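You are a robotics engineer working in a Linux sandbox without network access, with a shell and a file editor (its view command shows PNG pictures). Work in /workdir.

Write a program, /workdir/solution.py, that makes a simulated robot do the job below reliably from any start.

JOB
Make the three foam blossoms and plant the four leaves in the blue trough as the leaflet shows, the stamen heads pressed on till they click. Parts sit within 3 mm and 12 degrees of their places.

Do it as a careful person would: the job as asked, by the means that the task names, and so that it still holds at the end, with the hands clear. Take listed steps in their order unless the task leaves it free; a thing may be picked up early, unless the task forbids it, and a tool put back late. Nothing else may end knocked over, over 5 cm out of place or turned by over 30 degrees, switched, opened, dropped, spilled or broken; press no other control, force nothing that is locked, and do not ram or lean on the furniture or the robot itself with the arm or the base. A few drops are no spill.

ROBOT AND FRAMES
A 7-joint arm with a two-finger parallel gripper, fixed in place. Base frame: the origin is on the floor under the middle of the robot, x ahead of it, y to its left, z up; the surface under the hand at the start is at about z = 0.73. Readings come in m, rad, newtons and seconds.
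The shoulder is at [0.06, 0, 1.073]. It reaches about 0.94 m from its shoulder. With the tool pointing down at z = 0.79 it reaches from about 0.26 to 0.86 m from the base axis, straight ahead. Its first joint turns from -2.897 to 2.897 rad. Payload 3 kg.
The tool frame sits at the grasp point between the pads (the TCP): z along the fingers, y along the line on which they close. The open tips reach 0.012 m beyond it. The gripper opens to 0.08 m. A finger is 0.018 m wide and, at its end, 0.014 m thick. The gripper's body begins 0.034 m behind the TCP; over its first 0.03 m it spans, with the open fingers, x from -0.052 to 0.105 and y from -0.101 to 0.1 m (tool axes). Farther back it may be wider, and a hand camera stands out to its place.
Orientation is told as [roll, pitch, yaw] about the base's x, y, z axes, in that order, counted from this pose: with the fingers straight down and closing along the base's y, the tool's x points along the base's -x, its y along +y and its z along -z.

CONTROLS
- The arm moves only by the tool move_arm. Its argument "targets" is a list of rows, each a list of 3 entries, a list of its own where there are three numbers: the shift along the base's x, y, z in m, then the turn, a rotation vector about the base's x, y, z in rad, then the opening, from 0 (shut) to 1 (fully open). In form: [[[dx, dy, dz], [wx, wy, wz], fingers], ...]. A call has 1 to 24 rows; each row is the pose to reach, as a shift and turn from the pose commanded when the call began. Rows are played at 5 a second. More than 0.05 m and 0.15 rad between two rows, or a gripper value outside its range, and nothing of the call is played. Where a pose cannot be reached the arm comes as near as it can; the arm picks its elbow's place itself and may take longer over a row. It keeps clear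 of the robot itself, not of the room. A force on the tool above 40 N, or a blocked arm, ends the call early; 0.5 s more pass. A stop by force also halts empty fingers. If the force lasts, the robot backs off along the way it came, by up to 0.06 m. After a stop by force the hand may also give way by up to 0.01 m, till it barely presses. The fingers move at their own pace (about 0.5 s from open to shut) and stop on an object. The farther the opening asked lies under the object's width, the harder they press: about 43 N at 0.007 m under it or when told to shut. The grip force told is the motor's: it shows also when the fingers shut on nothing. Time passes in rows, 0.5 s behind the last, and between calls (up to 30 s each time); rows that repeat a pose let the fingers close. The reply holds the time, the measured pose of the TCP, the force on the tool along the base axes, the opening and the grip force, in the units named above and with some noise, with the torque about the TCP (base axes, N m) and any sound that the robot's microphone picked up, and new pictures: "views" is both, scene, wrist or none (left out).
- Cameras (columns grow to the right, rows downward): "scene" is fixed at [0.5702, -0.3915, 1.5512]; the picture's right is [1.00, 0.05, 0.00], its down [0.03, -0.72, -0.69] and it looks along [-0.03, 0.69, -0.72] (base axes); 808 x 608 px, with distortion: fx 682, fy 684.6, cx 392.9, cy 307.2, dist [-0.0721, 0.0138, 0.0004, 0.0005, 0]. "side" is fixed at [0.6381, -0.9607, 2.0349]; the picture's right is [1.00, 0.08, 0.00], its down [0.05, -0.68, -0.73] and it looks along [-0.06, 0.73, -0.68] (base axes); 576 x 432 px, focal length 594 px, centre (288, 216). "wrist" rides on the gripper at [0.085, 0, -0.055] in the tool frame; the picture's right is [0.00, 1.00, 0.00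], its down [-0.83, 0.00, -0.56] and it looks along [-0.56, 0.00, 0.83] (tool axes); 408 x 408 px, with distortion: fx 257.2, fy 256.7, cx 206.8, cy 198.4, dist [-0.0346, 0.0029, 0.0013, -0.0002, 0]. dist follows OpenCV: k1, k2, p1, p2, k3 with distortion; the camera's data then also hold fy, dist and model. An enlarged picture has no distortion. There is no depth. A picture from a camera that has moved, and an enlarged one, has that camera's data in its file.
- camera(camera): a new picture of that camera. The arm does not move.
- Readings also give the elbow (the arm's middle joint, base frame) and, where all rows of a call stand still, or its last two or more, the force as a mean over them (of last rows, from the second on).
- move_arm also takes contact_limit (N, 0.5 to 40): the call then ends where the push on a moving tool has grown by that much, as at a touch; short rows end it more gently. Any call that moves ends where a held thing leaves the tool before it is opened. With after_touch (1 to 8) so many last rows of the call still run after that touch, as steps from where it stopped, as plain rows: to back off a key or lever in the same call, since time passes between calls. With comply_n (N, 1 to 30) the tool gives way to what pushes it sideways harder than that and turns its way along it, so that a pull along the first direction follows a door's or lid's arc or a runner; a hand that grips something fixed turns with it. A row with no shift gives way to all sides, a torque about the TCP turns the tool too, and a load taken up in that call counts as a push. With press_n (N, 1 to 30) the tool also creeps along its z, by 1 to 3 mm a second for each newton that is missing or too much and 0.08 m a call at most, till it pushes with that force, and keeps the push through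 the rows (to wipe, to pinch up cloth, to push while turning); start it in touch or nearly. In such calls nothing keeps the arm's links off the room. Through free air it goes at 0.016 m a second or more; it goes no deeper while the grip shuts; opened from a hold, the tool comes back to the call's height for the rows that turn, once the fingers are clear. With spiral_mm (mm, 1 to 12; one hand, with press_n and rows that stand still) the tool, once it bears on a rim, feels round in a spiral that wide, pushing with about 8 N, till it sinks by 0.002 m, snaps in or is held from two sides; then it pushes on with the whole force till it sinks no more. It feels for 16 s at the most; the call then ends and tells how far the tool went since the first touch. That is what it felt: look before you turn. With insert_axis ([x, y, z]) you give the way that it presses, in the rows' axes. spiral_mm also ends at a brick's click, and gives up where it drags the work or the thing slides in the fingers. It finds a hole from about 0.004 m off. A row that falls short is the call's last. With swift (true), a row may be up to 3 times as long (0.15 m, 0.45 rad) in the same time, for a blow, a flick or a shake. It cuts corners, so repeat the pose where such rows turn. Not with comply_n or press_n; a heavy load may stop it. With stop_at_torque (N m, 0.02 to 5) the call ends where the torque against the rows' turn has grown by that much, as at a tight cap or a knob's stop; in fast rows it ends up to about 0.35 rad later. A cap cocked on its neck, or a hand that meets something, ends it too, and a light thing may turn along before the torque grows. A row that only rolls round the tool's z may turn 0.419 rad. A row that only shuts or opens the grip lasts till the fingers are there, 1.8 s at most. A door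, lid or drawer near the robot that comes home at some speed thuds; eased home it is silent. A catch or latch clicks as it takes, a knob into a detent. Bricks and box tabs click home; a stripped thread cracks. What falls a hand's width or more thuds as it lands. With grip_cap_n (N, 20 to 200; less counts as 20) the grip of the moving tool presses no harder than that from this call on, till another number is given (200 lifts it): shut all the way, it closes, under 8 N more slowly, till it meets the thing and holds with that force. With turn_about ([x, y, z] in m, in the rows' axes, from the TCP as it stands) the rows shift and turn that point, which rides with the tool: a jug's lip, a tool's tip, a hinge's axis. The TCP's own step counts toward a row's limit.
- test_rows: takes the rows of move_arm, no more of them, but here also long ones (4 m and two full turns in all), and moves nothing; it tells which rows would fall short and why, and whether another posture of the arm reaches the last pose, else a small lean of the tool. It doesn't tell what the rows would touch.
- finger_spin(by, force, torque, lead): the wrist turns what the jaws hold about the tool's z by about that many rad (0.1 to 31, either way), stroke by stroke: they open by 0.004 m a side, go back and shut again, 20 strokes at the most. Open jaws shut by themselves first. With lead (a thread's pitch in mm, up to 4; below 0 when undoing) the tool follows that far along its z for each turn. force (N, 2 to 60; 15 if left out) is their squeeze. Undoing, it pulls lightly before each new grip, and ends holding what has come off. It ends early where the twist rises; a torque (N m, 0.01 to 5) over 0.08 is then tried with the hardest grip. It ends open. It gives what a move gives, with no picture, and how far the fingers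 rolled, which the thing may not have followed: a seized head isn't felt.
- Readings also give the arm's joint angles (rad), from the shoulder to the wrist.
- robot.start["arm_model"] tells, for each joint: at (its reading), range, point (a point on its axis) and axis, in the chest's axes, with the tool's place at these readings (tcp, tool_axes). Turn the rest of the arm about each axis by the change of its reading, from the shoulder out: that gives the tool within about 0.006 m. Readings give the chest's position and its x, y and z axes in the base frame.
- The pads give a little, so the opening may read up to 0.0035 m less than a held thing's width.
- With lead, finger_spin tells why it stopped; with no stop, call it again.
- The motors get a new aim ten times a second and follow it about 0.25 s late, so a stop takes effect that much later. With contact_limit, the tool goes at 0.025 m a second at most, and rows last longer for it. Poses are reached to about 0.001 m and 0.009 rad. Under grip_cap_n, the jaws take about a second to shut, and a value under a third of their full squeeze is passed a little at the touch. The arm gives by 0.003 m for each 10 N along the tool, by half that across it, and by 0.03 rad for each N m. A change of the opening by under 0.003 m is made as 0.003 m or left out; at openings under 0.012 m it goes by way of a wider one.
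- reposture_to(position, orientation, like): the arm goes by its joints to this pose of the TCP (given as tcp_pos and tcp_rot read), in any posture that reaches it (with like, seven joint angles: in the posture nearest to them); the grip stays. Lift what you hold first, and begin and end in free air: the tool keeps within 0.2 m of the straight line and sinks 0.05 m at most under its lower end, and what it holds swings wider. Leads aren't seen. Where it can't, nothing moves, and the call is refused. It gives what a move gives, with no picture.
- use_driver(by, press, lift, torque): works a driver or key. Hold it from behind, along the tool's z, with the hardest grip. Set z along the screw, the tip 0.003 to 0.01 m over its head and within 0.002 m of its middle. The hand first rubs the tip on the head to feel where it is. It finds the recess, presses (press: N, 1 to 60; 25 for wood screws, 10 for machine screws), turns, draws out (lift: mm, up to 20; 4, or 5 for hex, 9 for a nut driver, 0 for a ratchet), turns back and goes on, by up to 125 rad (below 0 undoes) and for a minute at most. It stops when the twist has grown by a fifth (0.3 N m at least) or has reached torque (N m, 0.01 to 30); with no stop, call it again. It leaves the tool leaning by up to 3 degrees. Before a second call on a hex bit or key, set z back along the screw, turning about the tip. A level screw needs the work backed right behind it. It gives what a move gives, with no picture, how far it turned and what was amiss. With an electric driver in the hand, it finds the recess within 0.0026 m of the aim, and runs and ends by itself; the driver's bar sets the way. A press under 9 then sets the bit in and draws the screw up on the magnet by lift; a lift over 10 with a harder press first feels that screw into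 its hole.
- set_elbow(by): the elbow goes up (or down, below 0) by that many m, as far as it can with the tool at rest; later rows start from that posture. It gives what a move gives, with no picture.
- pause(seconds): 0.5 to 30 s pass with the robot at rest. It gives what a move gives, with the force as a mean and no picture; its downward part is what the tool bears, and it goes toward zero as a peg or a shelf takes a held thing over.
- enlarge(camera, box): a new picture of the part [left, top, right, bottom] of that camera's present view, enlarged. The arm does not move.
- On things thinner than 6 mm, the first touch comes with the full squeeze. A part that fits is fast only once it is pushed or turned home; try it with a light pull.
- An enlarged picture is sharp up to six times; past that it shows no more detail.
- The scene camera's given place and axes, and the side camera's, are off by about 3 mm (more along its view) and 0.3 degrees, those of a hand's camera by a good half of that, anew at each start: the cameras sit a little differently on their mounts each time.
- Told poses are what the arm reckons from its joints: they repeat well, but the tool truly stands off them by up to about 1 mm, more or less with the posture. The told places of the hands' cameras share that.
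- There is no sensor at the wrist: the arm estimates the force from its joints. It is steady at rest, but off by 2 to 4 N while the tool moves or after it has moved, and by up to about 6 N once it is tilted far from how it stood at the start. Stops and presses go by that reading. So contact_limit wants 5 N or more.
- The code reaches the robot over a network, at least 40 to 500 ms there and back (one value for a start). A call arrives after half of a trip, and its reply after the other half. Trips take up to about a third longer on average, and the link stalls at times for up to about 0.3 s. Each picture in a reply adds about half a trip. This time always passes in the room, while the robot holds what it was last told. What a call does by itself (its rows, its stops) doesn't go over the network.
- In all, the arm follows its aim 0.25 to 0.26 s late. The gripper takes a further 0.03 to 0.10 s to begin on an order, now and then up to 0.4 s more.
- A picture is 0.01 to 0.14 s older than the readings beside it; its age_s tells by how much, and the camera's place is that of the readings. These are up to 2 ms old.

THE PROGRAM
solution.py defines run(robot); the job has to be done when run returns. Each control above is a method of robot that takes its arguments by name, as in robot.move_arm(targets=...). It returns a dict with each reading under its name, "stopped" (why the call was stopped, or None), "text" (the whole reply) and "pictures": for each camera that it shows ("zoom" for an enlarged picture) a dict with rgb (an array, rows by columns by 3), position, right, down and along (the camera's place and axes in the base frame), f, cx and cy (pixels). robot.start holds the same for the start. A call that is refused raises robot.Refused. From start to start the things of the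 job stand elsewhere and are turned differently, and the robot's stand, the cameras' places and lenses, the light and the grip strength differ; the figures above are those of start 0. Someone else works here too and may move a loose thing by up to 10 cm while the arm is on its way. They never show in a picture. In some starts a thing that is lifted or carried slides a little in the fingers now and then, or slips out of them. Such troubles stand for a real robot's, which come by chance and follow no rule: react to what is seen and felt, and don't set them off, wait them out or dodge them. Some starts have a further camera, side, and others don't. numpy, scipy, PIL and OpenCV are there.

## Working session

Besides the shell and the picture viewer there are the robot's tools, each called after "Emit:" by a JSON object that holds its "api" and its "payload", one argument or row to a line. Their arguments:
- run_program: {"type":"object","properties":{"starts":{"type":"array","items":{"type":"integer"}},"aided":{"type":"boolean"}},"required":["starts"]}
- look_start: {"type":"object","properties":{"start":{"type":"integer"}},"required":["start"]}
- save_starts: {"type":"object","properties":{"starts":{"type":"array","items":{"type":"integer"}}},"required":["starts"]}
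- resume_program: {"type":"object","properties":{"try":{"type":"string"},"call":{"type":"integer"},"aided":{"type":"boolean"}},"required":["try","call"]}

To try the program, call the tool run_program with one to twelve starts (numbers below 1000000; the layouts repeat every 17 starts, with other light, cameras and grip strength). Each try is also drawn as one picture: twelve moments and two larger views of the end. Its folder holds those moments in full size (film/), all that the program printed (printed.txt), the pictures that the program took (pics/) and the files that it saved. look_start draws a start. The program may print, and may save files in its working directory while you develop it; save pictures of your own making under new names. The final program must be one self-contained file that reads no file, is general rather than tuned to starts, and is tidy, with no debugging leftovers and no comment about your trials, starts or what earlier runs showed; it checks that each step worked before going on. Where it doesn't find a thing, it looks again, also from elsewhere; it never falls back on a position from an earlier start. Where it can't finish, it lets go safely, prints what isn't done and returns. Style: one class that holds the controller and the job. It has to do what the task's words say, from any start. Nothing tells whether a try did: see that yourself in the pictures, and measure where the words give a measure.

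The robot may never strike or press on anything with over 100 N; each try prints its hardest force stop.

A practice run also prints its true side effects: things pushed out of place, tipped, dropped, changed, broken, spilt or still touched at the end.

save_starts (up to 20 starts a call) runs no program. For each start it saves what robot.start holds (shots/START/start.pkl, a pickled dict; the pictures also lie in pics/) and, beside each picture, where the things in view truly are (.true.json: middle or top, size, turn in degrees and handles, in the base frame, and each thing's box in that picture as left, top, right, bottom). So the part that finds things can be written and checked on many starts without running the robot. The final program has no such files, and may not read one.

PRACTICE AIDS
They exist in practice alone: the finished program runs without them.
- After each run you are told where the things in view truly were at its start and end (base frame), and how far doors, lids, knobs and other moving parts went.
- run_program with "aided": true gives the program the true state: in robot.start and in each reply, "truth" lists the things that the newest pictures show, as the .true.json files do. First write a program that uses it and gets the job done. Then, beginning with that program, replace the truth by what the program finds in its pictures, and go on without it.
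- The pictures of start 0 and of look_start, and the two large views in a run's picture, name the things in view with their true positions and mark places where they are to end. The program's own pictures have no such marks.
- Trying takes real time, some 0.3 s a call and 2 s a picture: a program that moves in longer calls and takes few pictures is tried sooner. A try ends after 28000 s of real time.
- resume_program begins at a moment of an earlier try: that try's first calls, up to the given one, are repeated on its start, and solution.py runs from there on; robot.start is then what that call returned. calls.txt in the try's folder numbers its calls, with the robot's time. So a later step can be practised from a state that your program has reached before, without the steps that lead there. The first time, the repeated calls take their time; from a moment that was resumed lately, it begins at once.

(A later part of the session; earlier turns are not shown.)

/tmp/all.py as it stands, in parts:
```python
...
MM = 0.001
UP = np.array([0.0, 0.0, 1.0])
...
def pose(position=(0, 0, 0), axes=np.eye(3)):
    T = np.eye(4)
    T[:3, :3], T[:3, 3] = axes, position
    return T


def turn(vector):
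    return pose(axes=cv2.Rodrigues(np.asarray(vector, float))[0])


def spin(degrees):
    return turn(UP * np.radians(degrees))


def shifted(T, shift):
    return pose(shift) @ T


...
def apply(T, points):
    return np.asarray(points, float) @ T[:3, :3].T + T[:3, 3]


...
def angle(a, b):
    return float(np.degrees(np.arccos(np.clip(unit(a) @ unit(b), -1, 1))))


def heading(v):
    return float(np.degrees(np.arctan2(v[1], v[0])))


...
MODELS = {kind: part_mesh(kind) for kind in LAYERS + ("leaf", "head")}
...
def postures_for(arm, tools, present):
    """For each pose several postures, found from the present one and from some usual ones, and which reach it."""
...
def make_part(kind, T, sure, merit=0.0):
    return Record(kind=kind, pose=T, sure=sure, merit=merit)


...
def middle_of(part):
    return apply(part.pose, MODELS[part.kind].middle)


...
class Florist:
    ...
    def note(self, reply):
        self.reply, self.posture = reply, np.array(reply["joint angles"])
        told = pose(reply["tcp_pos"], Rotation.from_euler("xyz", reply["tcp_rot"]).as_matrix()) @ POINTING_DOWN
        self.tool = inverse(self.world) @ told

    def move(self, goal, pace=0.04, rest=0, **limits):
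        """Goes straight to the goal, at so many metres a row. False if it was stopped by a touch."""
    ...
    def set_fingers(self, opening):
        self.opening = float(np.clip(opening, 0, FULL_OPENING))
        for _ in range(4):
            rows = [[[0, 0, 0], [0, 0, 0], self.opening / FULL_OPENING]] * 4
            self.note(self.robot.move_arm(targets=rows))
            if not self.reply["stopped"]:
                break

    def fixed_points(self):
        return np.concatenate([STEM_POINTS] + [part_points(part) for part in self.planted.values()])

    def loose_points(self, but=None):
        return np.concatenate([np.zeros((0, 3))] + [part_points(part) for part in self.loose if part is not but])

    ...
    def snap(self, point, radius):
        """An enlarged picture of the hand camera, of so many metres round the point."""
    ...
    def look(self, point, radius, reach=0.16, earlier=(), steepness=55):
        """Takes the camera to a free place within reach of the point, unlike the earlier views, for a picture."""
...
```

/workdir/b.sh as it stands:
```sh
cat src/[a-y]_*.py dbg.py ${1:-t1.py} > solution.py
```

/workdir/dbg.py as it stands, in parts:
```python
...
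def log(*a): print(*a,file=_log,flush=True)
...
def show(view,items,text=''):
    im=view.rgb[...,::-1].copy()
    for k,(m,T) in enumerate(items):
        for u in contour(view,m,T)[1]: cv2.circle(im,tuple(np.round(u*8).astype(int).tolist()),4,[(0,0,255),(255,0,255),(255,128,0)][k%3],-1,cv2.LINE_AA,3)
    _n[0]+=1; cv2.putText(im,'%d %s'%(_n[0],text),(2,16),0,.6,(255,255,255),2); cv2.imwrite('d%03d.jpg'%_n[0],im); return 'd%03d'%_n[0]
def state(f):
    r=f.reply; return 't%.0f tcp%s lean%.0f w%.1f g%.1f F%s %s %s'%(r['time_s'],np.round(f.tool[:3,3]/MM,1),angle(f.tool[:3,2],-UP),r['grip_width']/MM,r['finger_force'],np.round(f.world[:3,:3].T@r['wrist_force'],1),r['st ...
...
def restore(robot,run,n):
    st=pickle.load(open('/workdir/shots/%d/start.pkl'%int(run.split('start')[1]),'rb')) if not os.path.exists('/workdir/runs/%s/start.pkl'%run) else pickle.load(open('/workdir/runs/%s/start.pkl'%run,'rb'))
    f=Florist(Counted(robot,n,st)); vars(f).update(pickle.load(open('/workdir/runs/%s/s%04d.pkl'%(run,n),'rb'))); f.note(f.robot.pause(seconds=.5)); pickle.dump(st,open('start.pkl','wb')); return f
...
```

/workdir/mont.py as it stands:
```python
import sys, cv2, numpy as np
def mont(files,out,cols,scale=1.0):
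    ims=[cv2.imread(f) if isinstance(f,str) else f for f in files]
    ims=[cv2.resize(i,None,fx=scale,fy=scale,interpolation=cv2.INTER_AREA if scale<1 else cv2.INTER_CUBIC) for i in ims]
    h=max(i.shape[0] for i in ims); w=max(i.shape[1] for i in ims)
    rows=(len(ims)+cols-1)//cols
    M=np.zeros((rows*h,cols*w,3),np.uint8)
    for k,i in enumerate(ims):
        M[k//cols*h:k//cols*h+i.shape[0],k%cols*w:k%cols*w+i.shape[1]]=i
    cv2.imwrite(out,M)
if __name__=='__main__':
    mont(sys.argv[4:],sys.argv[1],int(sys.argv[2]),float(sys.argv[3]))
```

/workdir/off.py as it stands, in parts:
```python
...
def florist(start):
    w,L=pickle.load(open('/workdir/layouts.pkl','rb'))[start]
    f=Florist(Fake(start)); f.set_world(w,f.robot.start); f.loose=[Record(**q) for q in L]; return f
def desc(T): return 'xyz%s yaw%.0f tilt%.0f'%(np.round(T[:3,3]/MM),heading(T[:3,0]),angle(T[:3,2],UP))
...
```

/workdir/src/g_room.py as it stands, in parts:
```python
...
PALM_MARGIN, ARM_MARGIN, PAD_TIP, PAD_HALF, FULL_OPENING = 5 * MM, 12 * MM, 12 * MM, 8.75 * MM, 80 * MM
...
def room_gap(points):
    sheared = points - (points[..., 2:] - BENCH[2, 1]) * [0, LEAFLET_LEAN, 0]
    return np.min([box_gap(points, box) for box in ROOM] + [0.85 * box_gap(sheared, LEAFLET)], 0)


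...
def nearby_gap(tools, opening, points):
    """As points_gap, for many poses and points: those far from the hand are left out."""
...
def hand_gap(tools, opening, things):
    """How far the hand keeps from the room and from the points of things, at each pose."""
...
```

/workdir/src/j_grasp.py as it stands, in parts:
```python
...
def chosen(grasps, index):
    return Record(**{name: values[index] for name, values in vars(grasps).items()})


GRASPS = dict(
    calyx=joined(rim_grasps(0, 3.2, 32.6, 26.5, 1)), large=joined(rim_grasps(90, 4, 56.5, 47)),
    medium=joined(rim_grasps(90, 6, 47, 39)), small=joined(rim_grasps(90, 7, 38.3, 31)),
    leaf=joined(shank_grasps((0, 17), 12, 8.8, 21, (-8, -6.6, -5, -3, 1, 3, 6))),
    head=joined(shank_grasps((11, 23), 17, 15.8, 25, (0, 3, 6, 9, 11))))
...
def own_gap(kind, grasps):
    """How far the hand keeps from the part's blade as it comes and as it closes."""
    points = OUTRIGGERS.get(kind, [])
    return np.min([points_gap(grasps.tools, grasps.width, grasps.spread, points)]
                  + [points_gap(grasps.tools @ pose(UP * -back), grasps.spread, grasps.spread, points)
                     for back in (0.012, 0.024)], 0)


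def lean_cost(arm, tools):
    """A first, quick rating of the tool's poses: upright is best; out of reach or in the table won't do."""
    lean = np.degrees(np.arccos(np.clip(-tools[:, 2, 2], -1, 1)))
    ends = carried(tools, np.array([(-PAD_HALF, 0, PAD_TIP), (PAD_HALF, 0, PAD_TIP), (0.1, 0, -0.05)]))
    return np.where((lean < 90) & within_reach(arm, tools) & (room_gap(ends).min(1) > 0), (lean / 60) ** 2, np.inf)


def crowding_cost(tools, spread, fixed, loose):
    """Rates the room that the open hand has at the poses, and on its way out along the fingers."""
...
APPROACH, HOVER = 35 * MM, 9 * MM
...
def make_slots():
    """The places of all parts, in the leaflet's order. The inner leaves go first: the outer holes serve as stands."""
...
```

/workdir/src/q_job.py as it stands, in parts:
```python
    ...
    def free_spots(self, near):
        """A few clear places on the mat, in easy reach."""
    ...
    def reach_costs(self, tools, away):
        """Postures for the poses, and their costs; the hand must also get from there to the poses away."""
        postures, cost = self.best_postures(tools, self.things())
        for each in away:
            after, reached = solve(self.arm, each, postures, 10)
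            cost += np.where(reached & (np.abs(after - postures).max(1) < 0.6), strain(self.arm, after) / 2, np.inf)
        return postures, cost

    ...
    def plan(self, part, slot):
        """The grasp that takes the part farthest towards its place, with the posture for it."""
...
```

View /workdir/v/a.png

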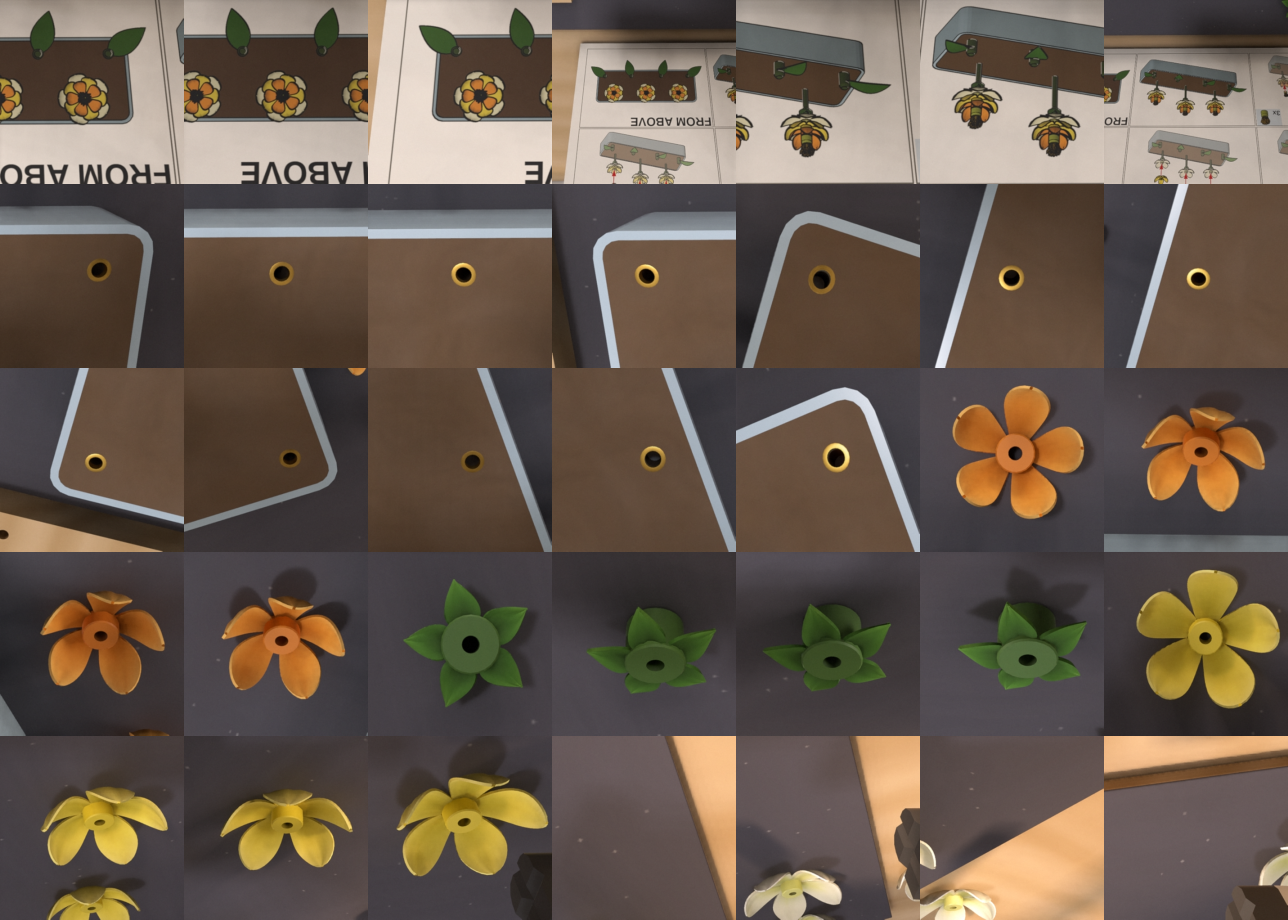

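```bash
cd /workdir && for r in 005 006 007; do echo $r $(ls runs/${r}_start0/pics/*_zoom.png | wc -l); tail -22 runs/${r}_start0/solution.py | head -30 | cut -c1-200; done
```

```text
005 19
    s4=fa+ey*0.0875-ex*0.27
    p,R=view_pose(s4,0.78,0.17,-0.2); b.go(p+[-0.1,-0.1,0.03],R);b.go(p,R,hold=2)
    for d in(ex*-0.02+ey*0.0,ex*0.02+ey*0.0,ex*0.052+ey*0.03): b.zoom_at(s4+d,34)
    b.go(b.p+[-0.1,-0.1,0.05])
    sc=robot.start['pictures']['scene']
    hd=[]
    for name,P,h in [('leaf',(0.596,0.127,0.744),.04),('leaf2',(0.636,0.105,0.749),.04),('head',(0.7147,0.2143,0.742),0.02)]:
        b.go(b.p+[0,0,0.05])
        for yaw,tilt,dist,off in((0.,0.6,0.17,0),(0.,0,0.16,0.1),(1.4,0,0.16,0.1),(-1.4,0,0.16,0.1)):
            p,R=view_pose(P,yaw,dist,tilt,off); b.go(p,R,hold=2)
            b.zoom_at(P,int(max(34,h/dist*257*1.1)))
    b.go([0.5,0.1,1.0],R0)
    P=np.array([0.56,-0.03,1.17])
    al=unit(P-sc['position'])
    z=unit(np.array([0,0,-1.])-al*(al@[0,0,-1.])); y=unit(np.cross(z,al))
    for Rt in (np.array([np.cross(y,z),y,z]).T,np.array([np.cross(-al,z),-al,z]).T):
        Rt=np.array(Rt)
        if (Rt@R0.T).trace()<0: Rt=Rt@np.diag([-1,-1,1])
        r=b.go(P,Rt,g=0.3,hold=4); print(r['tcp_pos'],r['tcp_rot'],r['grip_width'])
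        b.zoom_at(P,60,'scene'); b.zoom_at(P-z*0.08,220,'scene')
    robot.camera(camera='wrist'); b.zoom_at(b.p,60)
    pickle.dump([{k:v for k,v in r.items() if k!='pictures'} for r in b.log],open('log.pkl','wb'))
006 16
    r=b.r.camera(camera='scene'); r2=b.r.camera(camera='wrist')
    T=[t for t in r['truth']+r2['truth'] if name is None or t['name'].startswith(name)]
    return min(T,key=lambda t:np.linalg.norm(np.array(t['centre'])-P))
def brief(r): return 'p%s w%.4f f%.1f F%s %s'%(r['tcp_pos'],r['grip_width'],r['finger_force'],r['wrist_force'],r['stopped'])
def run(robot):
    b=B(robot)
    for name,P,yaw,W in [('small',(0.52,0.397),140,.04),('medium',(0.392,0.619),-11,.049),('large',(0.295,0.694),26,.057),('calyx',(0.358,0.471),-120,.033)]:
        b.go([P[0],P[1],0.86],Rz(0.8)@R0,g=1)
        t=tru(b,np.array([*P,0.74]),name); P=t['centre']; yaw=t['yaw']
        a=(yaw+90-40+18)%36-18+40
        b.go([P[0],P[1],0.80],Rz(np.radians(a))@R0,g=(W+0.014)/0.08)
        r=b.go([P[0],P[1],0.7495],step=0.015,hold=2)
        b.zoom_at([P[0],P[1],0.743],100)
        r=b.go(g=0,hold=6,grip_cap_n=20); print(name,brief(r))
        b.zoom_at([P[0],P[1],0.743],100)
        r=b.go(b.p+[0,0,0.04],step=0.01,hold=2); print(brief(r))
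        b.zoom_at(b.p-[0,0,.006],100)
        t=tru(b,b.p,name); print(t['centre'],t['yaw'],t['tilt'],'was',P,yaw)
        r=b.go(g=0,hold=6,grip_cap_n=200); print(brief(r))
        b.zoom_at(b.p-[0,0,.006],100)
        r=b.go(b.p-[0,0,0.039],step=0.01,hold=2); print(brief(r))
        b.go(g=(W+0.014)/0.08,hold=3); b.go(b.p+[0,0,0.1])
007 0
    def shot(tag,P=None,h=None):
        if P is None: r=robot.camera(camera='wrist'); b.log.append(r)
        else: r=b.zoom_at(P,h)
        r['tag']=tag
    for yaw,tilt,dist,off in((0.78,0.3,0.32,-0.15),(-0.6,0.1,0.32,-0.15),(2.2,0.1,0.32,-0.15),(0.78,-0.2,0.28,-0.15),(0.0,0.0,0.26,-0.15),(1.6,0.0,0.26,-0.15),(0.78,0,0.42,0)):
        p,R=view_pose(T,yaw,dist,tilt,off); r=b.go(p,R); a=r['tcp_pos']
        shot('full'); print(np.round(p,4),a,b.log[-1]['tcp_pos'])
        shot('half',T,130)
        for P in H: shot('hole',P,40)
        for P in S: shot('stem',P-[0,0,0.03],70)
    # insertion-like postures
    for i in range(3):
      for yaw in (0.1,0.78,1.5):
        b.go(S[i]+[0,0,0.06],Rz(yaw)@R0,g=0.5)
        shot('full'); shot('stem',S[i]-[0,0,0.025],70)
    b.go([0.66,0.25,0.95],R0,g=1)
    for yaw in (-0.6,0.3,1.4):
        p,R=view_pose([0.76,0.22,0.74],yaw,0.27,0.,-0.15); b.go(p,R)
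        shot('rackfull')
        for P in [(0.8579,0.2067,0.74),(0.8094,0.1582,0.74),(0.7607,0.1094,0.74)]: shot('peg',P,34)
        shot('rack',(0.68,0.22,0.75),70); shot('rack',(0.77,0.32,0.75),70)
    dump(b)ls: cannot access 'runs/007_start0/pics/*_zoom.png': No such file or directory
```

```bash
cd /workdir && python - <<'E'
import cv2,glob,numpy as np
fs=sorted(glob.glob('runs/005_start0/pics/*_zoom.png'))[:3]
cv2.imwrite('v/a.png',np.hstack([cv2.resize(cv2.imread(f)[::-1,::-1],None,fx=1.1,fy=1.1,interpolation=cv2.INTER_CUBIC) for f in fs]))
E
```

```text
(no output)
```

View /workdir/v/a.png

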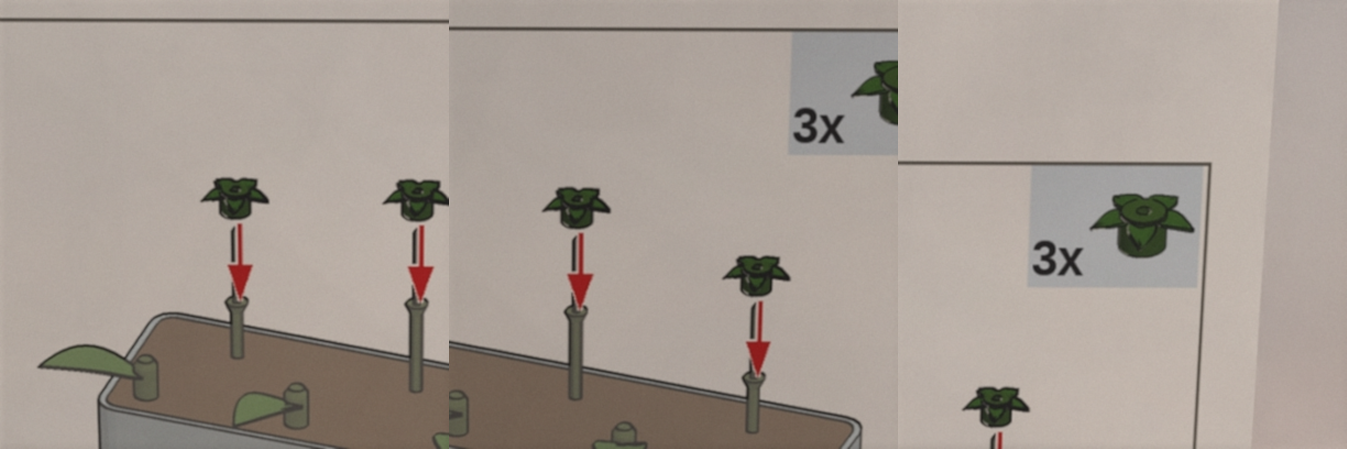

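```bash
cd /workdir && cat > t1.py <<'E'
def run(robot):
    f=restore(robot,'022_start11',44); p=f.held
    log(f.reply['text']); log({k:v for k,v in f.reply.items() if k not in('text','pictures')})
    R=f.world[:3,:3]; o=f.opening/FULL_OPENING
    def step(d,**k):
        f.note(f.robot.move_arm(targets=[[list(R@(np.array(d)*MM)),[0,0,0],o]]*3,**k)); log(d,state(f),np.round(R.T@f.reply['wrist_torque'],2))
    step([0,0,-5]); step([0,0,-5])
    for k in range(22):
        step([0,0,-1])
        if k%4==3: show(f.snap(middle_of(p),.03),[(MODELS['trough'],np.eye(4))])
        if abs(f.reply['wrist_force'][2])>25: break
    log(f.reply['text'])
    f.set_fingers(.026); f.held=None; f.move(f.tool@pose(UP*-.04),.008)
    for k in range(2):
        v=f.look(np.array([.095,.022,.07]),.025,.14,[],0 if k else 55); show(v,[(MODELS['trough'],np.eye(4)),(MODELS['head'],pose([.095,.022,.0625]))])
E
sh b.sh
```

```text
(no output)
```

Emit:
{"api": "resume_program", "payload": {
  "try": "022_start11",
  "call": 44
}}

```text
start 11: the program ran to its end; ended at 134 s after 36 calls; force stops 0; side effects: none; picture: runs/023_start11/film.png
truly, at the start (base frame, m): calyx middle [0.284, 0.415, 0.742], turned -112.0 degrees; large petal layer middle [0.147, 0.574, 0.742], turned -67.0 degrees; medium petal layer middle [0.23, 0.454, 0.743], turned 56.0 degrees; small petal layer middle [0.352, 0.335, 0.744], turned -24.0 degrees; calyx middle [0.496, 0.552, 0.742], turned -82.0 degrees; large petal layer middle [0.257, 0.612, 0.742], turned -20.0 degrees; medium petal layer middle [0.34, 0.551, 0.743], turned 139.0 degrees; small petal layer middle [0.432, 0.289, 0.744], turned -2.0 degrees; calyx middle [0.561, 0.495, 0.742], turned 39.0 degrees;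 large petal layer middle [0.279, 0.73, 0.737], turned 133.0 degrees; medium petal layer middle [0.382, 0.686, 0.743], turned -63.0 degrees; small petal layer middle [0.495, 0.226, 0.744], turned 23.0 degrees; leaf pick middle [0.659, 0.054, 0.751], turned 71.0 degrees; leaf pick middle [0.663, -0.061, 0.745], turned -99.0 degrees; leaf pick middle [0.904, 0.24, 0.751], turned 92.0 degrees; leaf pick middle [0.828, 0.316, 0.745], turned 180.0 degrees
truly, at the end (base frame, m): calyx middle [0.284, 0.415, 0.742], turned -112.0 degrees; large petal layer middle [0.147, 0.575, 0.742], turned -66.0 degrees; medium petal layer middle [0.23, 0.454, 0.743], turned 56.0 degrees; small petal layer middle [0.352, 0.335, 0.744], turned -24.0 degrees; calyx middle [0.496, 0.552, 0.742], turned -82.0 degrees; large petal layer middle [0.257, 0.612, 0.742], turned -20.0 degrees; medium petal layer middle [0.341, 0.552, 0.743], turned 139.0 degrees; small petal layer middle [0.432, 0.289, 0.744], turned -2.0 degrees; calyx middle [0.561, 0.495, 0.742], turned 39.0 degrees; large petal layer middle [0.279, 0.73, 0.737], turned 133.0 degrees; medium petal layer middle [0.382, 0.686, 0.743], turned -63.0 degrees; small petal layer middle [0.495, 0.226, 0.744], turned 23.0 degrees; leaf pick middle [0.659, 0.054, 0.751], turned 71.0 degrees; leaf pick middle [0.663, -0.061, 0.745], turned -99.0 degrees; leaf pick middle [0.904, 0.24, 0.751], turned 92.0 degrees; leaf pick middle [0.828, 0.316, 0.745], turned 180.0 degrees
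```

```bash
cd /workdir && cat runs/023_start11/log.txt | cut -c1-900; python mont.py v/a.png 4 0.8 runs/023_start11/d00*.jpg
```

```text
time_s: 80.1
tcp_pos: [0.6291, 0.3125, 0.8734]
tcp_rot: [-0.11, 1.147, -0.918]
wrist_force: [-0.4, -1.5, -3.3]
mean force: [-0.39, -1.56, -3.25]
wrist_torque: [0.05, -0.01, -0.41]
grip_width: 0.0163
finger_force: 18.7
joint angles: [0.339, 0.96, -0.152, 1.276, 1.012, 1.744, 0.766]
elbow: [0.3521, 0.0888, 1.1881]
chest position: [-0.0001, -0.0, 1.073]
chest axes: [[1.0, 0.0, 0.0], [0.0, 1.0, 0.0], [0.0, 0.0, 1.0]]
{'stopped': None, 'time_s': 80.1, 'tcp_pos': [0.6291, 0.3125, 0.8734], 'tcp_rot': [-0.11, 1.147, -0.918], 'wrist_force': [-0.4, -1.5, -3.3], 'mean force': [-0.39, -1.56, -3.25], 'wrist_torque': [0.05, -0.01, -0.41], 'grip_width': 0.0163, 'finger_force': 18.7, 'joint angles': [0.339, 0.96, -0.152, 1.276, 1.012, 1.744, 0.766], 'elbow': [0.3521, 0.0888, 1.1881], 'chest position': [-0.0001, -0.0, 1.073], 'chest axes': [[1.0, 0.0, 0.0], [0.0, 1.0, 0.0], [0.0, 0.0, 1.0]]}
[0, 0, -5] t82 tcp[104.6  21.8  92.2] lean66 w16.3 g18.7 F[ 0.4 -1.8 -1. ]   [-0.03 -0.11 -0.28]
[0, 0, -5] t83 tcp[104.6  21.9  87.2] lean66 w16.3 g19.0 F[-0.8 -3.  -1.8]   [ 0.2  -0.13 -0.35]
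[0, 0, -1] t85 tcp[104.9  21.9  85.8] lean66 w16.3 g18.9 F[-0.4 -2.5 -1.6]   [ 0.19 -0.18 -0.28]
[0, 0, -1] t87 tcp[104.9  22.   84.6] lean66 w16.3 g18.6 F[-0.3 -2.5 -1.7]   [ 0.13 -0.15 -0.25]
[0, 0, -1] t88 tcp[104.6  21.8  83.9] lean66 w16.3 g18.6 F[ 0.4 -2.6 -1.1]   [ 0.14 -0.1  -0.31]
[0, 0, -1] t90 tcp[104.9  22.   82.9] lean66 w16.3 g19.3 F[ 0.8 -2.8 -1.5]   [ 0.22 -0.06 -0.32]
[0, 0, -1] t92 tcp[105.1  22.   81.8] lean66 w16.3 g18.7 F[ 0.5 -2.1 -1.7]   [ 0.16 -0.1  -0.2 ]
[0, 0, -1] t94 tcp[105.1  22.   80.9] lean66 w16.3 g18.6 F[ 0.6 -2.5 -0.7]   [ 0.2  -0.23 -0.27]
[0, 0, -1] t96 tcp[105.1  22.2  80.2] lean66 w16.3 g19.2 F[ 0.9 -2.6 -0.2]   [ 0.17 -0.16 -0.26]
[0, 0, -1] t97 tcp[105.1  22.3  80. ] lean66 w16.3 g17.9 F[ 0.8 -2.7  2. ]   [ 0.18 -0.14 -0.25]
[0, 0, -1] t100 tcp[104.9  22.3  80. ] lean66 w16.3 g18.5 F[ 1.6 -2.5  4. ]   [ 0.19 -0.13 -0.25]
[0, 0, -1] t101 tcp[105.2  22.6  79.8] lean66 w16.3 g18.5 F[ 0.9 -4.3  6.3]   [ 0.26  0.01 -0.25]
[0, 0, -1] t103 tcp[105.2  22.6  79.7] lean66 w16.3 g18.1 F[ 1.8 -4.4  8.3]   [ 0.26  0.02 -0.24]
[0, 0, -1] t104 tcp[105.1  22.7  79.7] lean66 w16.3 g18.8 F[ 1.9 -4.9 10.6]   [ 0.24  0.04 -0.24]
[0, 0, -1] t107 tcp[105.3  22.5  79.5] lean66 w16.3 g19.0 F[ 1.9 -5.4 12.7]   [ 0.23  0.08 -0.24]
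    SOUND 64 ['heard: snap']
[0, 0, -1] t108 tcp[105.6  22.   78.5] lean66 w16.6 g19.0 F[ 2.4 -5.7 12.3]   [ 0.22  0.06 -0.15]
[0, 0, -1] t110 tcp[105.6  21.9  78.3] lean66 w16.3 g18.1 F[ 0.9 -6.9 15.3]   [ 0.26  0.11 -0.15]
[0, 0, -1] t112 tcp[105.6  21.9  78.1] lean66 w16.3 g17.8 F[ 2.3 -5.7 14.5]   [ 0.25  0.11 -0.15]
[0, 0, -1] t115 tcp[105.8  22.   76.4] lean66 w15.9 g33.1 F[ 1.8 -4.2 14.1]   [0.28 0.23 0.  ]
    stop 69 stopped in row 3: the held thing left the tool; the commanded pose is now the measured one
[0, 0, -1] t117 tcp[105.8  22.   76.3] lean66 w15.9 g32.5 F[ 1.5 -1.2 -0.5] stopped in row 3: the held thing left the tool; the commanded pose is now the measured one  [ 0.25  0.06 -0.09]
[0, 0, -1] t119 tcp[105.8  22.1  76.3] lean66 w15.9 g32.7 F[ 0.9 -1.9  0.8]   [ 0.24  0.07 -0.09]
[0, 0, -1] t120 tcp[105.8  22.1  76.3] lean66 w15.9 g32.8 F[ 0.9 -2.5  3. ]   [ 0.21  0.08 -0.07]
[0, 0, -1] t123 tcp[105.8  22.1  76.2] lean67 w15.9 g32.4 F[ 1.1 -3.   4.9]   [ 0.16  0.15 -0.09]
[0, 0, -1] t124 tcp[105.9  22.2  76.2] lean67 w15.9 g32.4 F[ 0.8 -3.5  6.9]   [ 0.18  0.18 -0.07]
time_s: 124.5
tcp_pos: [0.6303, 0.3119, 0.8531]
tcp_rot: [-0.082, 1.162, -0.89]
wrist_force: [-1.9, -3.1, 6.9]
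mean force: [-1.79, -3.14, 7.02]
wrist_torque: [0.25, 0.0, -0.07]
grip_width: 0.0159
finger_force: 32.4
joint angles: [0.321, 1.009, -0.136, 1.246, 1.014, 1.737, 0.742]
elbow: [0.359, 0.0879, 1.1721]
joints allow a turn about the tool's z of: [1.396, -4.538]
chest position: [-0.0003, -0.0001, 1.073]
chest axes: [[1.0, 0.0, 0.0002], [0.0, 1.0, 0.0001], [-0.0002, -0.0001, 1.0]]
```

View /workdir/v/a.png

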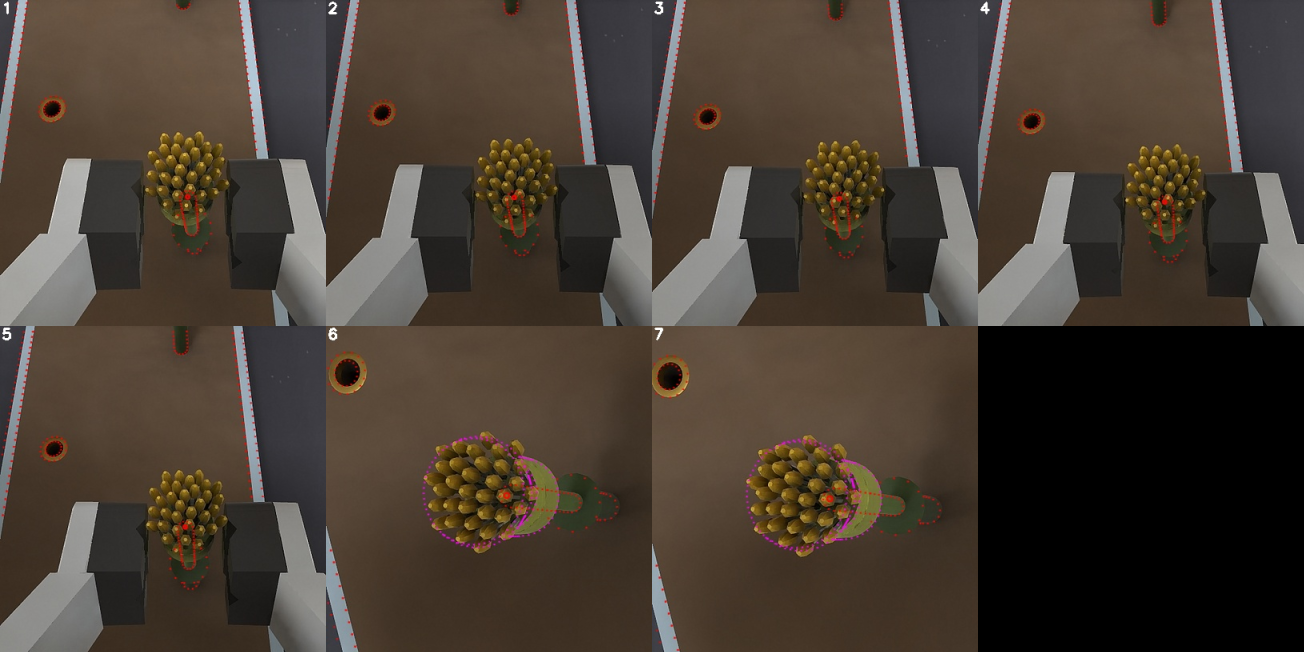

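```bash
cd /workdir
export OMP_NUM_THREADS=1 OPENBLAS_NUM_THREADS=1; time python off.py leaf,head 6
```

```text
0 leaf xyz[ 248. -196.  -25.] yaw-74 tilt172 !! no way to set the leaf down
0 leaf xyz[ 192. -220.  -40.] yaw-19 tilt90 -> rest z-31.8 cost 6.7 theta 88 lean 2 w12 1s
0 leaf xyz[ 405. -190.  -40.] yaw90 tilt90 -> rest z-31.8 cost 6.7 theta 88 lean 2 w12 1s
0 leaf xyz[234.  66. -34.] yaw109 tilt90 -> rest z-31.8 cost 8.4 theta 110 lean 20 w12 0s
0 head xyz[226. -68. -34.] yaw7 tilt85 !! no way to take the stamen head
0 head xyz[381.  17. -39.] yaw69 tilt88 !! no way to take the stamen head
1 leaf xyz[333. 148. -27.] yaw-174 tilt160 !! no way to set the leaf down
1 leaf xyz[ 294. -219.  -41.] yaw88 tilt90 -> rest z-31.8 cost 6.7 theta 88 lean 2 w12 1s
1 leaf xyz[ 441. -172.  -41.] yaw123 tilt90 -> rest z-31.8 cost 6.7 theta 88 lean 3 w12 1s
2 leaf xyz[240. -48. -33.] yaw109 tilt93 -> rest z-31.8 cost 6.6 theta 88 lean 5 w12 1s
2 leaf xyz[386.  76. -38.] yaw36 tilt96 !! no way to take the leaf
2 leaf xyz[291.  88. -33.] yaw49 tilt86 -> rest z-32.0 cost 7.0 theta 88 lean 3 w12 1s
3 leaf xyz[284. 160. -40.] yaw-157 tilt90 !! no way to take the leaf
4 leaf xyz[ 231. -208.  -27.] yaw11 tilt148 -> rest z-32.0 cost 8.0 theta 110 lean 39 w12 2s
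4 leaf xyz[ 319. -185.  -35.] yaw-93 tilt90 -> rest z-31.8 cost 6.7 theta 88 lean 6 w12 1s
4 leaf xyz[292.  44. -34.] yaw20 tilt90 -> rest z-31.8 cost 6.8 theta 88 lean 2 w12 1s
4 leaf xyz[222. 147. -40.] yaw-4 tilt72 !! no way to take the leaf
4 head xyz[374.  -5. -32.] yaw53 tilt107 -> rest z-32.8 cost 7.7 theta 110 lean 3 w17 0s
5 leaf xyz[ 304. -199.  -25.] yaw28 tilt160 !! no way to set the leaf down
5 leaf xyz[332. 112. -34.] yaw64 tilt88 !! no way to take the leaf
5 leaf xyz[433.  62. -39.] yaw-136 tilt91 -> rest z-31.8 cost 6.7 theta 88 lean 4 w12 0s
5 head xyz[240. -10. -35.] yaw-47 tilt76 !! no way to take the stamen head
6 leaf xyz[ 360. -218.  -40.] yaw61 tilt89 -> rest z-31.8 cost 6.8 theta 88 lean 2 w12 1s
6 leaf xyz[ 173. -152.  -32.] yaw-107 tilt93 -> rest z-31.8 cost 7.1 theta 88 lean 8 w12 1s
6 leaf xyz[204. 121. -33.] yaw-82 tilt92 !! no way to take the leaf
6 leaf xyz[248. 144. -39.] yaw-59 tilt73 !! no way to take the leaf
6 head xyz[395. -25. -38.] yaw-63 tilt88 -> rest z-32.8 cost 7.2 theta 110 lean 22 w17 0s
7 leaf xyz[205.  99. -27.] yaw19 tilt44 !! no way to take the leaf
7 leaf xyz[319.  75. -31.] yaw129 tilt90 -> rest z-31.8 cost 6.9 theta 99 lean 9 w12 0s
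7 head xyz[395.  22. -41.] yaw6 tilt79 -> rest z-33.1 cost 8.0 theta 110 lean 31 w17 0s
8 leaf xyz[ 292. -172.  -33.] yaw14 tilt90 -> rest z-32.0 cost 6.7 theta 88 lean 2 w12 1s
8 leaf xyz[ 439. -155.  -40.] yaw65 tilt90 -> rest z-31.8 cost 6.7 theta 88 lean 2 w12 1s
8 leaf xyz[329.  77. -34.] yaw60 tilt90 -> rest z-31.8 cost 6.8 theta 88 lean 2 w12 0s
8 leaf xyz[253. 130. -35.] yaw-73 tilt53 !! no way to take the leaf
9 leaf xyz[393.  78. -28.] yaw84 tilt172 !! no way to set the leaf down
9 leaf xyz[ 204. -166.  -33.] yaw-136 tilt90 !! no way to take the leaf
9 leaf xyz[285. 106. -34.] yaw-71 tilt89 !! no way to take the leaf
9 leaf xyz[238. 146. -40.] yaw-48 tilt75 !! no way to take the leaf
10 leaf xyz[271. 103. -34.] yaw-88 tilt90 !! no way to take the leaf
10 leaf xyz[ 367. -206.  -39.] yaw-10 tilt93 -> rest z-31.8 cost 6.8 theta 88 lean 5 w12 1s
10 leaf xyz[219. 114. -34.] yaw-86 tilt90 !! no way to take the leaf
10 head xyz[224. -42. -34.] yaw-28 tilt86 !! no way to take the stamen head
10 head xyz[392.  -2. -40.] yaw49 tilt66 !! no way to take the stamen head
11 leaf xyz[367. 148. -26.] yaw137 tilt160 !! no way to set the leaf down
11 leaf xyz[ 383. -196.  -40.] yaw-54 tilt90 !! no way to take the leaf
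11 leaf xyz[ 313. -162.  -33.] yaw116 tilt90 -> rest z-31.8 cost 6.7 theta 88 lean 2 w12 1s
11 leaf xyz[262. 178. -39.] yaw-135 tilt90 !! no way to take the leaf
12 leaf xyz[328.  95. -31.] yaw168 tilt91 -> rest z-31.8 cost 6.8 theta 88 lean 3 w12 1s
12 leaf xyz[417. -13. -40.] yaw-75 tilt90 -> rest z-31.8 cost 6.7 theta 88 lean 2 w12 1s
13 leaf xyz[ 331. -133.  -32.] yaw-157 tilt91 -> rest z-31.8 cost 6.8 theta 88 lean 3 w12 1s
13 leaf xyz[321.  85. -32.] yaw-123 tilt90 !! no way to take the leaf
14 leaf xyz[275. 117. -35.] yaw165 tilt84 !! no way to set the leaf down
14 leaf xyz[317. 114. -35.] yaw-78 tilt90 !! no way to take the leaf
14 leaf xyz[ 221. -209.  -40.] yaw-99 tilt90 !! no way to take the leaf
15 leaf xyz[ 260. -200.  -38.] yaw29 tilt96 -> rest z-31.8 cost 6.9 theta 77 lean 19 w12 1s
15 leaf xyz[331.  58. -33.] yaw19 tilt91 -> rest z-31.8 cost 7.1 theta 77 lean 14 w12 0s
15 leaf xyz[ 353. -183.  -34.] yaw69 tilt87 -> rest z-32.0 cost 6.6 theta 88 lean 3 w12 1s
15 head xyz[377.  25. -33.] yaw152 tilt105 !! no way to take the stamen head
16 leaf xyz[278.  96. -33.] yaw34 tilt91 -> rest z-31.8 cost 6.9 theta 88 lean 3 w12 0s
16 leaf xyz[ 389. -162.  -38.] yaw-151 tilt72 -> rest z-31.8 cost 7.0 theta 77 lean 9 w12 1s
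16 head xyz[310.  53. -25.] yaw98 tilt109 -> home z65.5 cost 6.5 theta 88 lean 22 w17 1s
real	0m38.988s
user	1m12.737s
sys	0m0.956s
```

```bash
cd /workdir && cat > off2.py <<'E'
from off import *
def diag(start):
    f=florist(start); out=[]; slots=make_slots()
    for p in f.loose:
        if p.kind not in KINDS: continue
        slot=[s for s in slots if s.kind==p.kind][0]
        try: f.plan(p,slot); continue
        except Trouble as e: pass
        low=room_gap(apply(p.pose, MODELS[p.kind].vertices)).min()
        T=shifted(p.pose,UP*np.clip(-low,-MM,MM)); g=GRASPS[p.kind]; n=[]
        g=chosen(g,np.isfinite(lean_cost(f.arm,T@g.tools))); n.append(len(g.cost))
        if len(g.cost):
            g=chosen(g,own_gap(p.kind,g)>0); n.append(len(g.cost))
        if len(g.cost):
            t=T@g.tools; none=np.zeros((0,3))
            n.append('room %.1f fixed %.1f loose %.1f'%(hand_gap(t,g.spread,none).max()/MM,hand_gap(t,g.spread,f.fixed_points()).max()/MM,nearby_gap(t,g.spread,f.loose_points(p)).max()/MM))
            g=chosen(g,np.isfinite(crowding_cost(t,g.spread,f.fixed_points(),f.loose_points(p)))); n.append(len(g.cost))
        if len(g.cost):
            t=p.pose@g.tools; q,r=postures_for(f.arm,t,f.posture); n.append(('reach',int(r.any(1).sum()),int(np.isfinite(f.reach_costs(t,[t@pose(UP*-APPROACH),shifted(t,UP*.05)])[1]).sum())))
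        out.append('%d %s %s sure%d low%.1f R%.0f %s'%(start,p.kind,desc(p.pose),p.sure,low/MM,np.linalg.norm((p.pose[:3,3]-f.arm.points[0])[:2])/MM,n))
    return out
if __name__=='__main__':
    import multiprocessing as mp
    KINDS=sys.argv[1].split(',')
    for r in mp.Pool(2).imap(diag,list(map(int,sys.argv[2:])) or range(17)):
        if r: print('\n'.join(r),flush=True)
E
export OMP_NUM_THREADS=1 OPENBLAS_NUM_THREADS=1; time python off2.py leaf,head; cat mk.py
```

```text
0 leaf xyz[ 248. -196.  -25.] yaw-74 tilt172 sure1 low0.3 R601 [4983, 1978, 'room 6.1 fixed 6.1 loose 29.8', 574, ('reach', 574, 574)]
0 head xyz[226. -68. -34.] yaw7 tilt85 sure1 low0.2 R701 [3869, 3869, 'room -4.0 fixed -4.0 loose 40.2', 0]
0 head xyz[381.  17. -39.] yaw69 tilt88 sure1 low-0.2 R852 [1197, 1197, 'room -4.9 fixed -4.9 loose 28.0', 0]
1 leaf xyz[333. 148. -27.] yaw-174 tilt160 sure1 low-1.0 R855 [829, 165, 'room 1.6 fixed 1.6 loose 59.8', 1, ('reach', 1, 1)]
2 leaf xyz[386.  76. -38.] yaw36 tilt96 sure1 low0.0 R680 [4477, 1023, 'room -0.2 fixed -0.2 loose 42.8', 0]
3 leaf xyz[284. 160. -40.] yaw-157 tilt90 sure1 low-0.0 R842 [1299, 241, 'room -4.6 fixed -4.6 loose 6.5', 0]
4 leaf xyz[222. 147. -40.] yaw-4 tilt72 sure1 low-4.1 R826 [1317, 53, 'room -76.1 fixed -76.1 loose 61.8', 0]
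5 leaf xyz[ 304. -199.  -25.] yaw28 tilt160 sure1 low0.3 R451 [5352, 2447, 'room 6.4 fixed 6.4 loose 75.9', 533, ('reach', 533, 533)]
5 leaf xyz[332. 112. -34.] yaw64 tilt88 sure1 low-1.1 R732 [4136, 1383, 'room -0.4 fixed -0.4 loose 51.0', 0]
5 head xyz[240. -10. -35.] yaw-47 tilt76 sure1 low-0.3 R584 [5168, 5168, 'room -0.5 fixed -0.5 loose 83.7', 0]
6 leaf xyz[204. 121. -33.] yaw-82 tilt92 sure1 low-0.4 R840 [2138, 213, 'room -10.1 fixed -10.1 loose 16.7', 0]
6 leaf xyz[248. 144. -39.] yaw-59 tilt73 sure1 low-0.4 R880 [1487, 0]
7 leaf xyz[205.  99. -27.] yaw19 tilt44 sure1 low0.5 R786 [4398, 1992, 'room -1.8 fixed -1.8 loose 1000.0', 0]
8 leaf xyz[253. 130. -35.] yaw-73 tilt53 sure1 low0.1 R803 [4109, 510, 'room -13.2 fixed -13.2 loose 66.1', 0]
9 leaf xyz[393.  78. -28.] yaw84 tilt172 sure1 low-2.1 R729 [3249, 2109, 'room 6.4 fixed 6.4 loose 31.5', 606, ('reach', 606, 606)]
9 leaf xyz[ 204. -166.  -33.] yaw-136 tilt90 sure1 low-0.5 R425 [6721, 1383, 'room -0.9 fixed -0.9 loose 61.4', 0]
9 leaf xyz[285. 106. -34.] yaw-71 tilt89 sure1 low0.1 R707 [4640, 437, 'room -0.6 fixed -0.6 loose 23.3', 0]
9 leaf xyz[238. 146. -40.] yaw-48 tilt75 sure1 low-1.4 R729 [4489, 495, 'room -16.2 fixed -16.2 loose 33.2', 0]
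10 leaf xyz[271. 103. -34.] yaw-88 tilt90 sure1 low-0.5 R877 [1437, 0]
10 leaf xyz[219. 114. -34.] yaw-86 tilt90 sure1 low-0.2 R869 [1342, 110, 'room -13.8 fixed -13.8 loose 14.2', 0]
10 head xyz[224. -42. -34.] yaw-28 tilt86 sure1 low0.3 R726 [2445, 2445, 'room -0.5 fixed -0.5 loose 46.4', 0]
10 head xyz[392.  -2. -40.] yaw49 tilt66 sure1 low-0.4 R843 [1598, 1598, 'room -1.2 fixed -1.2 loose 31.5', 0]
11 leaf xyz[367. 148. -26.] yaw137 tilt160 sure1 low-8.0 R871 [641, 271, 'room 5.7 fixed 5.7 loose 19.3', 27, ('reach', 26, 26)]
11 leaf xyz[ 383. -196.  -40.] yaw-54 tilt90 sure1 low-0.4 R612 [7034, 958, 'room -0.5 fixed -0.5 loose 59.2', 0]
11 leaf xyz[262. 178. -39.] yaw-135 tilt90 sure1 low-11.8 R850 [1379, 107, 'room -11.5 fixed -11.5 loose 31.5', 0]
13 leaf xyz[321.  85. -32.] yaw-123 tilt90 sure1 low1.7 R862 [1813, 105, 'room -9.1 fixed -9.1 loose -2.3', 0]
14 leaf xyz[275. 117. -35.] yaw165 tilt84 sure1 low-0.6 R846 [1308, 312, 'room 1.5 fixed 1.5 loose 8.2', 2, ('reach', 2, 2)]
14 leaf xyz[317. 114. -35.] yaw-78 tilt90 sure1 low-1.8 R861 [1707, 0]
14 leaf xyz[ 221. -209.  -40.] yaw-99 tilt90 sure1 low-0.4 R534 [7708, 1392, 'room -0.5 fixed -0.5 loose 1000.0', 0]
15 head xyz[377.  25. -33.] yaw152 tilt105 sure1 low-0.2 R819 [1695, 1695, 'room -3.5 fixed -3.5 loose 17.1', 0]
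from dev import *
import multiprocessing as mp
def one(s):
    cv2.setNumThreads(1); rng=np.random.default_rng(0); L=[]
    if glob.glob('runs/019_start%d'%s):
        o=load('runs/019_start%d'%s); L=[Record(**q) for q in o['sets'][-1]['loose'] if q['sure']]
        for st in o['sets']:
            if not any(np.linalg.norm(middle_of(p)-st['point'])<.02 for p in L): L=merged(L,parts_in([unpack(v) for v in st['views']],[],rng))
    else:
        o=load(glob.glob('runs/018_start%d'%s)[0])
        for v in o['views']: L=merged(L,parts_in([v],[p for p in L if p.sure],rng))
    L=[vars(p) for p in L if p.sure]; print(s,[sum(p['kind']==k for p in L) for k in COLOURS]); return o['world'],L
pickle.dump(mp.Pool(2).map(one,range(17),1),open('layouts.pkl','wb'))
real	0m44.900s
user	1m24.189s
sys	0m1.149s
```

```bash
cd /workdir && cat > off3.py <<'E'
from off import *
def chain(start):
    f=florist(start); out=[]; slots=make_slots(); f.loose=[p for p in f.loose if p.kind!='leaf']
    spot=f.free_spots(np.array([.28,-.1,-.04]))[0]
    for side in (-1,1):
        row=[]
        for yaw in range(0,360,60):
            rest=turn([side*np.pi/2,0,0])@spin(side*20); V=apply(rest,MODELS['leaf'].vertices)
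            p=make_part('leaf',pose(spot)@spin(yaw)@shifted(rest,-UP*V[:,2].min()),True); f.loose.append(p)
            try:
                r=f.plan(p,slots[0]); G=r.grasp.tools; H=r.target.pose@G
                row.append('%s x%.0f z%.1f c%.1f th%.0f from%.0f'%(r.target.role[:2],r.target.pose[0,3]/MM,r.target.pose[2,3]/MM,r.cost,angle(G[:3,2],-UP),heading(-H[:3,2])))
            except Trouble as e: row.append('!!')
            f.loose.pop()
        out.append('%d %s '%(start,np.round(spot[:2]/MM))+' | '.join(row))
    return out
if __name__=='__main__':
    import multiprocessing as mp
    for r in mp.Pool(2).imap(chain,list(map(int,sys.argv[1:])) or range(17)):
        if r: print('\n'.join(r),flush=True)
E
export OMP_NUM_THREADS=1 OPENBLAS_NUM_THREADS=1; time python off3.py 0 2 4 6 10 13
```

```text
0 [ 130. -120.] re x-267 z-32.0 c6.7 th88 from45 | re x-233 z-32.0 c6.6 th88 from-135 | re x-233 z-32.0 c6.6 th88 from-135 | re x-233 z-32.0 c6.7 th88 from-135 | re x-267 z-32.0 c6.6 th88 from45 | re x-267 z-32.0 c6.6 th88 from45
0 [ 130. -120.] re x-250 z-31.8 c6.7 th88 from-135 | re x-250 z-31.8 c6.6 th88 from45 | re x-250 z-31.8 c6.6 th88 from45 | re x-250 z-31.8 c6.7 th88 from45 | re x-250 z-31.8 c6.7 th88 from-135 | re x-250 z-31.8 c6.6 th88 from-135
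2 [-210.  -80.] re x-301 z-32.0 c6.6 th88 from90 | re x-301 z-32.0 c6.6 th88 from90 | re x-299 z-32.0 c6.6 th88 from-90 | re x-259 z-32.0 c6.6 th88 from-90 | re x-279 z-32.0 c6.6 th88 from-90 | re x-301 z-32.0 c6.6 th88 from90
2 [-210.  -80.] re x-301 z-31.8 c6.6 th88 from-90 | re x-301 z-31.8 c6.7 th88 from-90 | re x-279 z-31.8 c6.6 th88 from90 | re x-299 z-31.8 c6.6 th88 from90 | re x-299 z-31.8 c6.6 th88 from90 | re x-301 z-31.8 c6.6 th88 from-90
4 [ 270. -120.] re x-207 z-32.0 c6.7 th88 from45 | re x-173 z-32.0 c6.6 th88 from-135 | re x-173 z-32.0 c6.6 th88 from-135 | re x-173 z-32.0 c6.7 th88 from-135 | re x-207 z-32.0 c6.6 th88 from45 | re x-207 z-32.0 c6.6 th88 from45
4 [ 270. -120.] re x-190 z-31.8 c6.7 th88 from-135 | re x-190 z-31.8 c6.6 th88 from45 | re x-190 z-31.8 c6.6 th88 from45 | re x-190 z-31.8 c6.7 th88 from45 | re x-190 z-31.8 c6.6 th88 from-135 | re x-190 z-31.8 c6.6 th88 from-135
6 [-310.  -60.] re x-290 z-32.0 c6.7 th88 from135 | re x-290 z-32.0 c6.7 th88 from135 | re x-290 z-32.0 c6.8 th88 from135 | re x-290 z-32.0 c6.7 th88 from-45 | re x-59 z-32.0 c6.7 th88 from-90 | re x-290 z-32.0 c6.8 th88 from-45
6 [-310.  -60.] re x-307 z-31.8 c6.7 th88 from-45 | re x-307 z-31.8 c6.7 th88 from-45 | re x-307 z-31.8 c6.8 th88 from-45 | re x-273 z-31.8 c6.7 th88 from135 | re x-273 z-31.8 c6.7 th88 from135 | re x-59 z-31.8 c6.7 th88 from90
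10 [ 130. -120.] re x-227 z-32.0 c6.7 th88 from45 | re x-193 z-32.0 c6.7 th88 from-135 | re x-193 z-32.0 c6.6 th88 from-135 | re x-193 z-32.0 c6.7 th88 from-135 | re x-227 z-32.0 c6.7 th88 from45 | re x-227 z-32.0 c6.7 th88 from45
10 [ 130. -120.] re x-210 z-31.8 c6.7 th88 from-135 | re x-210 z-31.8 c6.7 th88 from45 | re x-210 z-31.8 c6.7 th88 from45 | re x-210 z-31.8 c6.7 th88 from45 | re x-210 z-31.8 c6.7 th88 from-135 | re x-210 z-31.8 c6.7 th88 from-135
13 [-210.  -40.] re x-287 z-32.0 c6.7 th88 from45 | re x-307 z-32.0 c6.8 th88 from45 | re x-293 z-32.0 c6.7 th88 from-135 | re x-253 z-32.0 c6.7 th88 from-135 | re x-287 z-32.0 c6.8 th88 from45 | re x-267 z-32.0 c6.7 th88 from45
13 [-210.  -40.] re x-270 z-31.8 c6.7 th88 from-135 | re x-270 z-31.8 c6.7 th88 from45 | re x-290 z-31.8 c6.7 th88 from45 | re x-310 z-31.8 c6.7 th88 from45 | re x-270 z-31.8 c6.8 th88 from45 | re x-250 z-31.8 c6.7 th88 from-135
real	0m24.203s
user	0m44.779s
sys	0m0.291s
```

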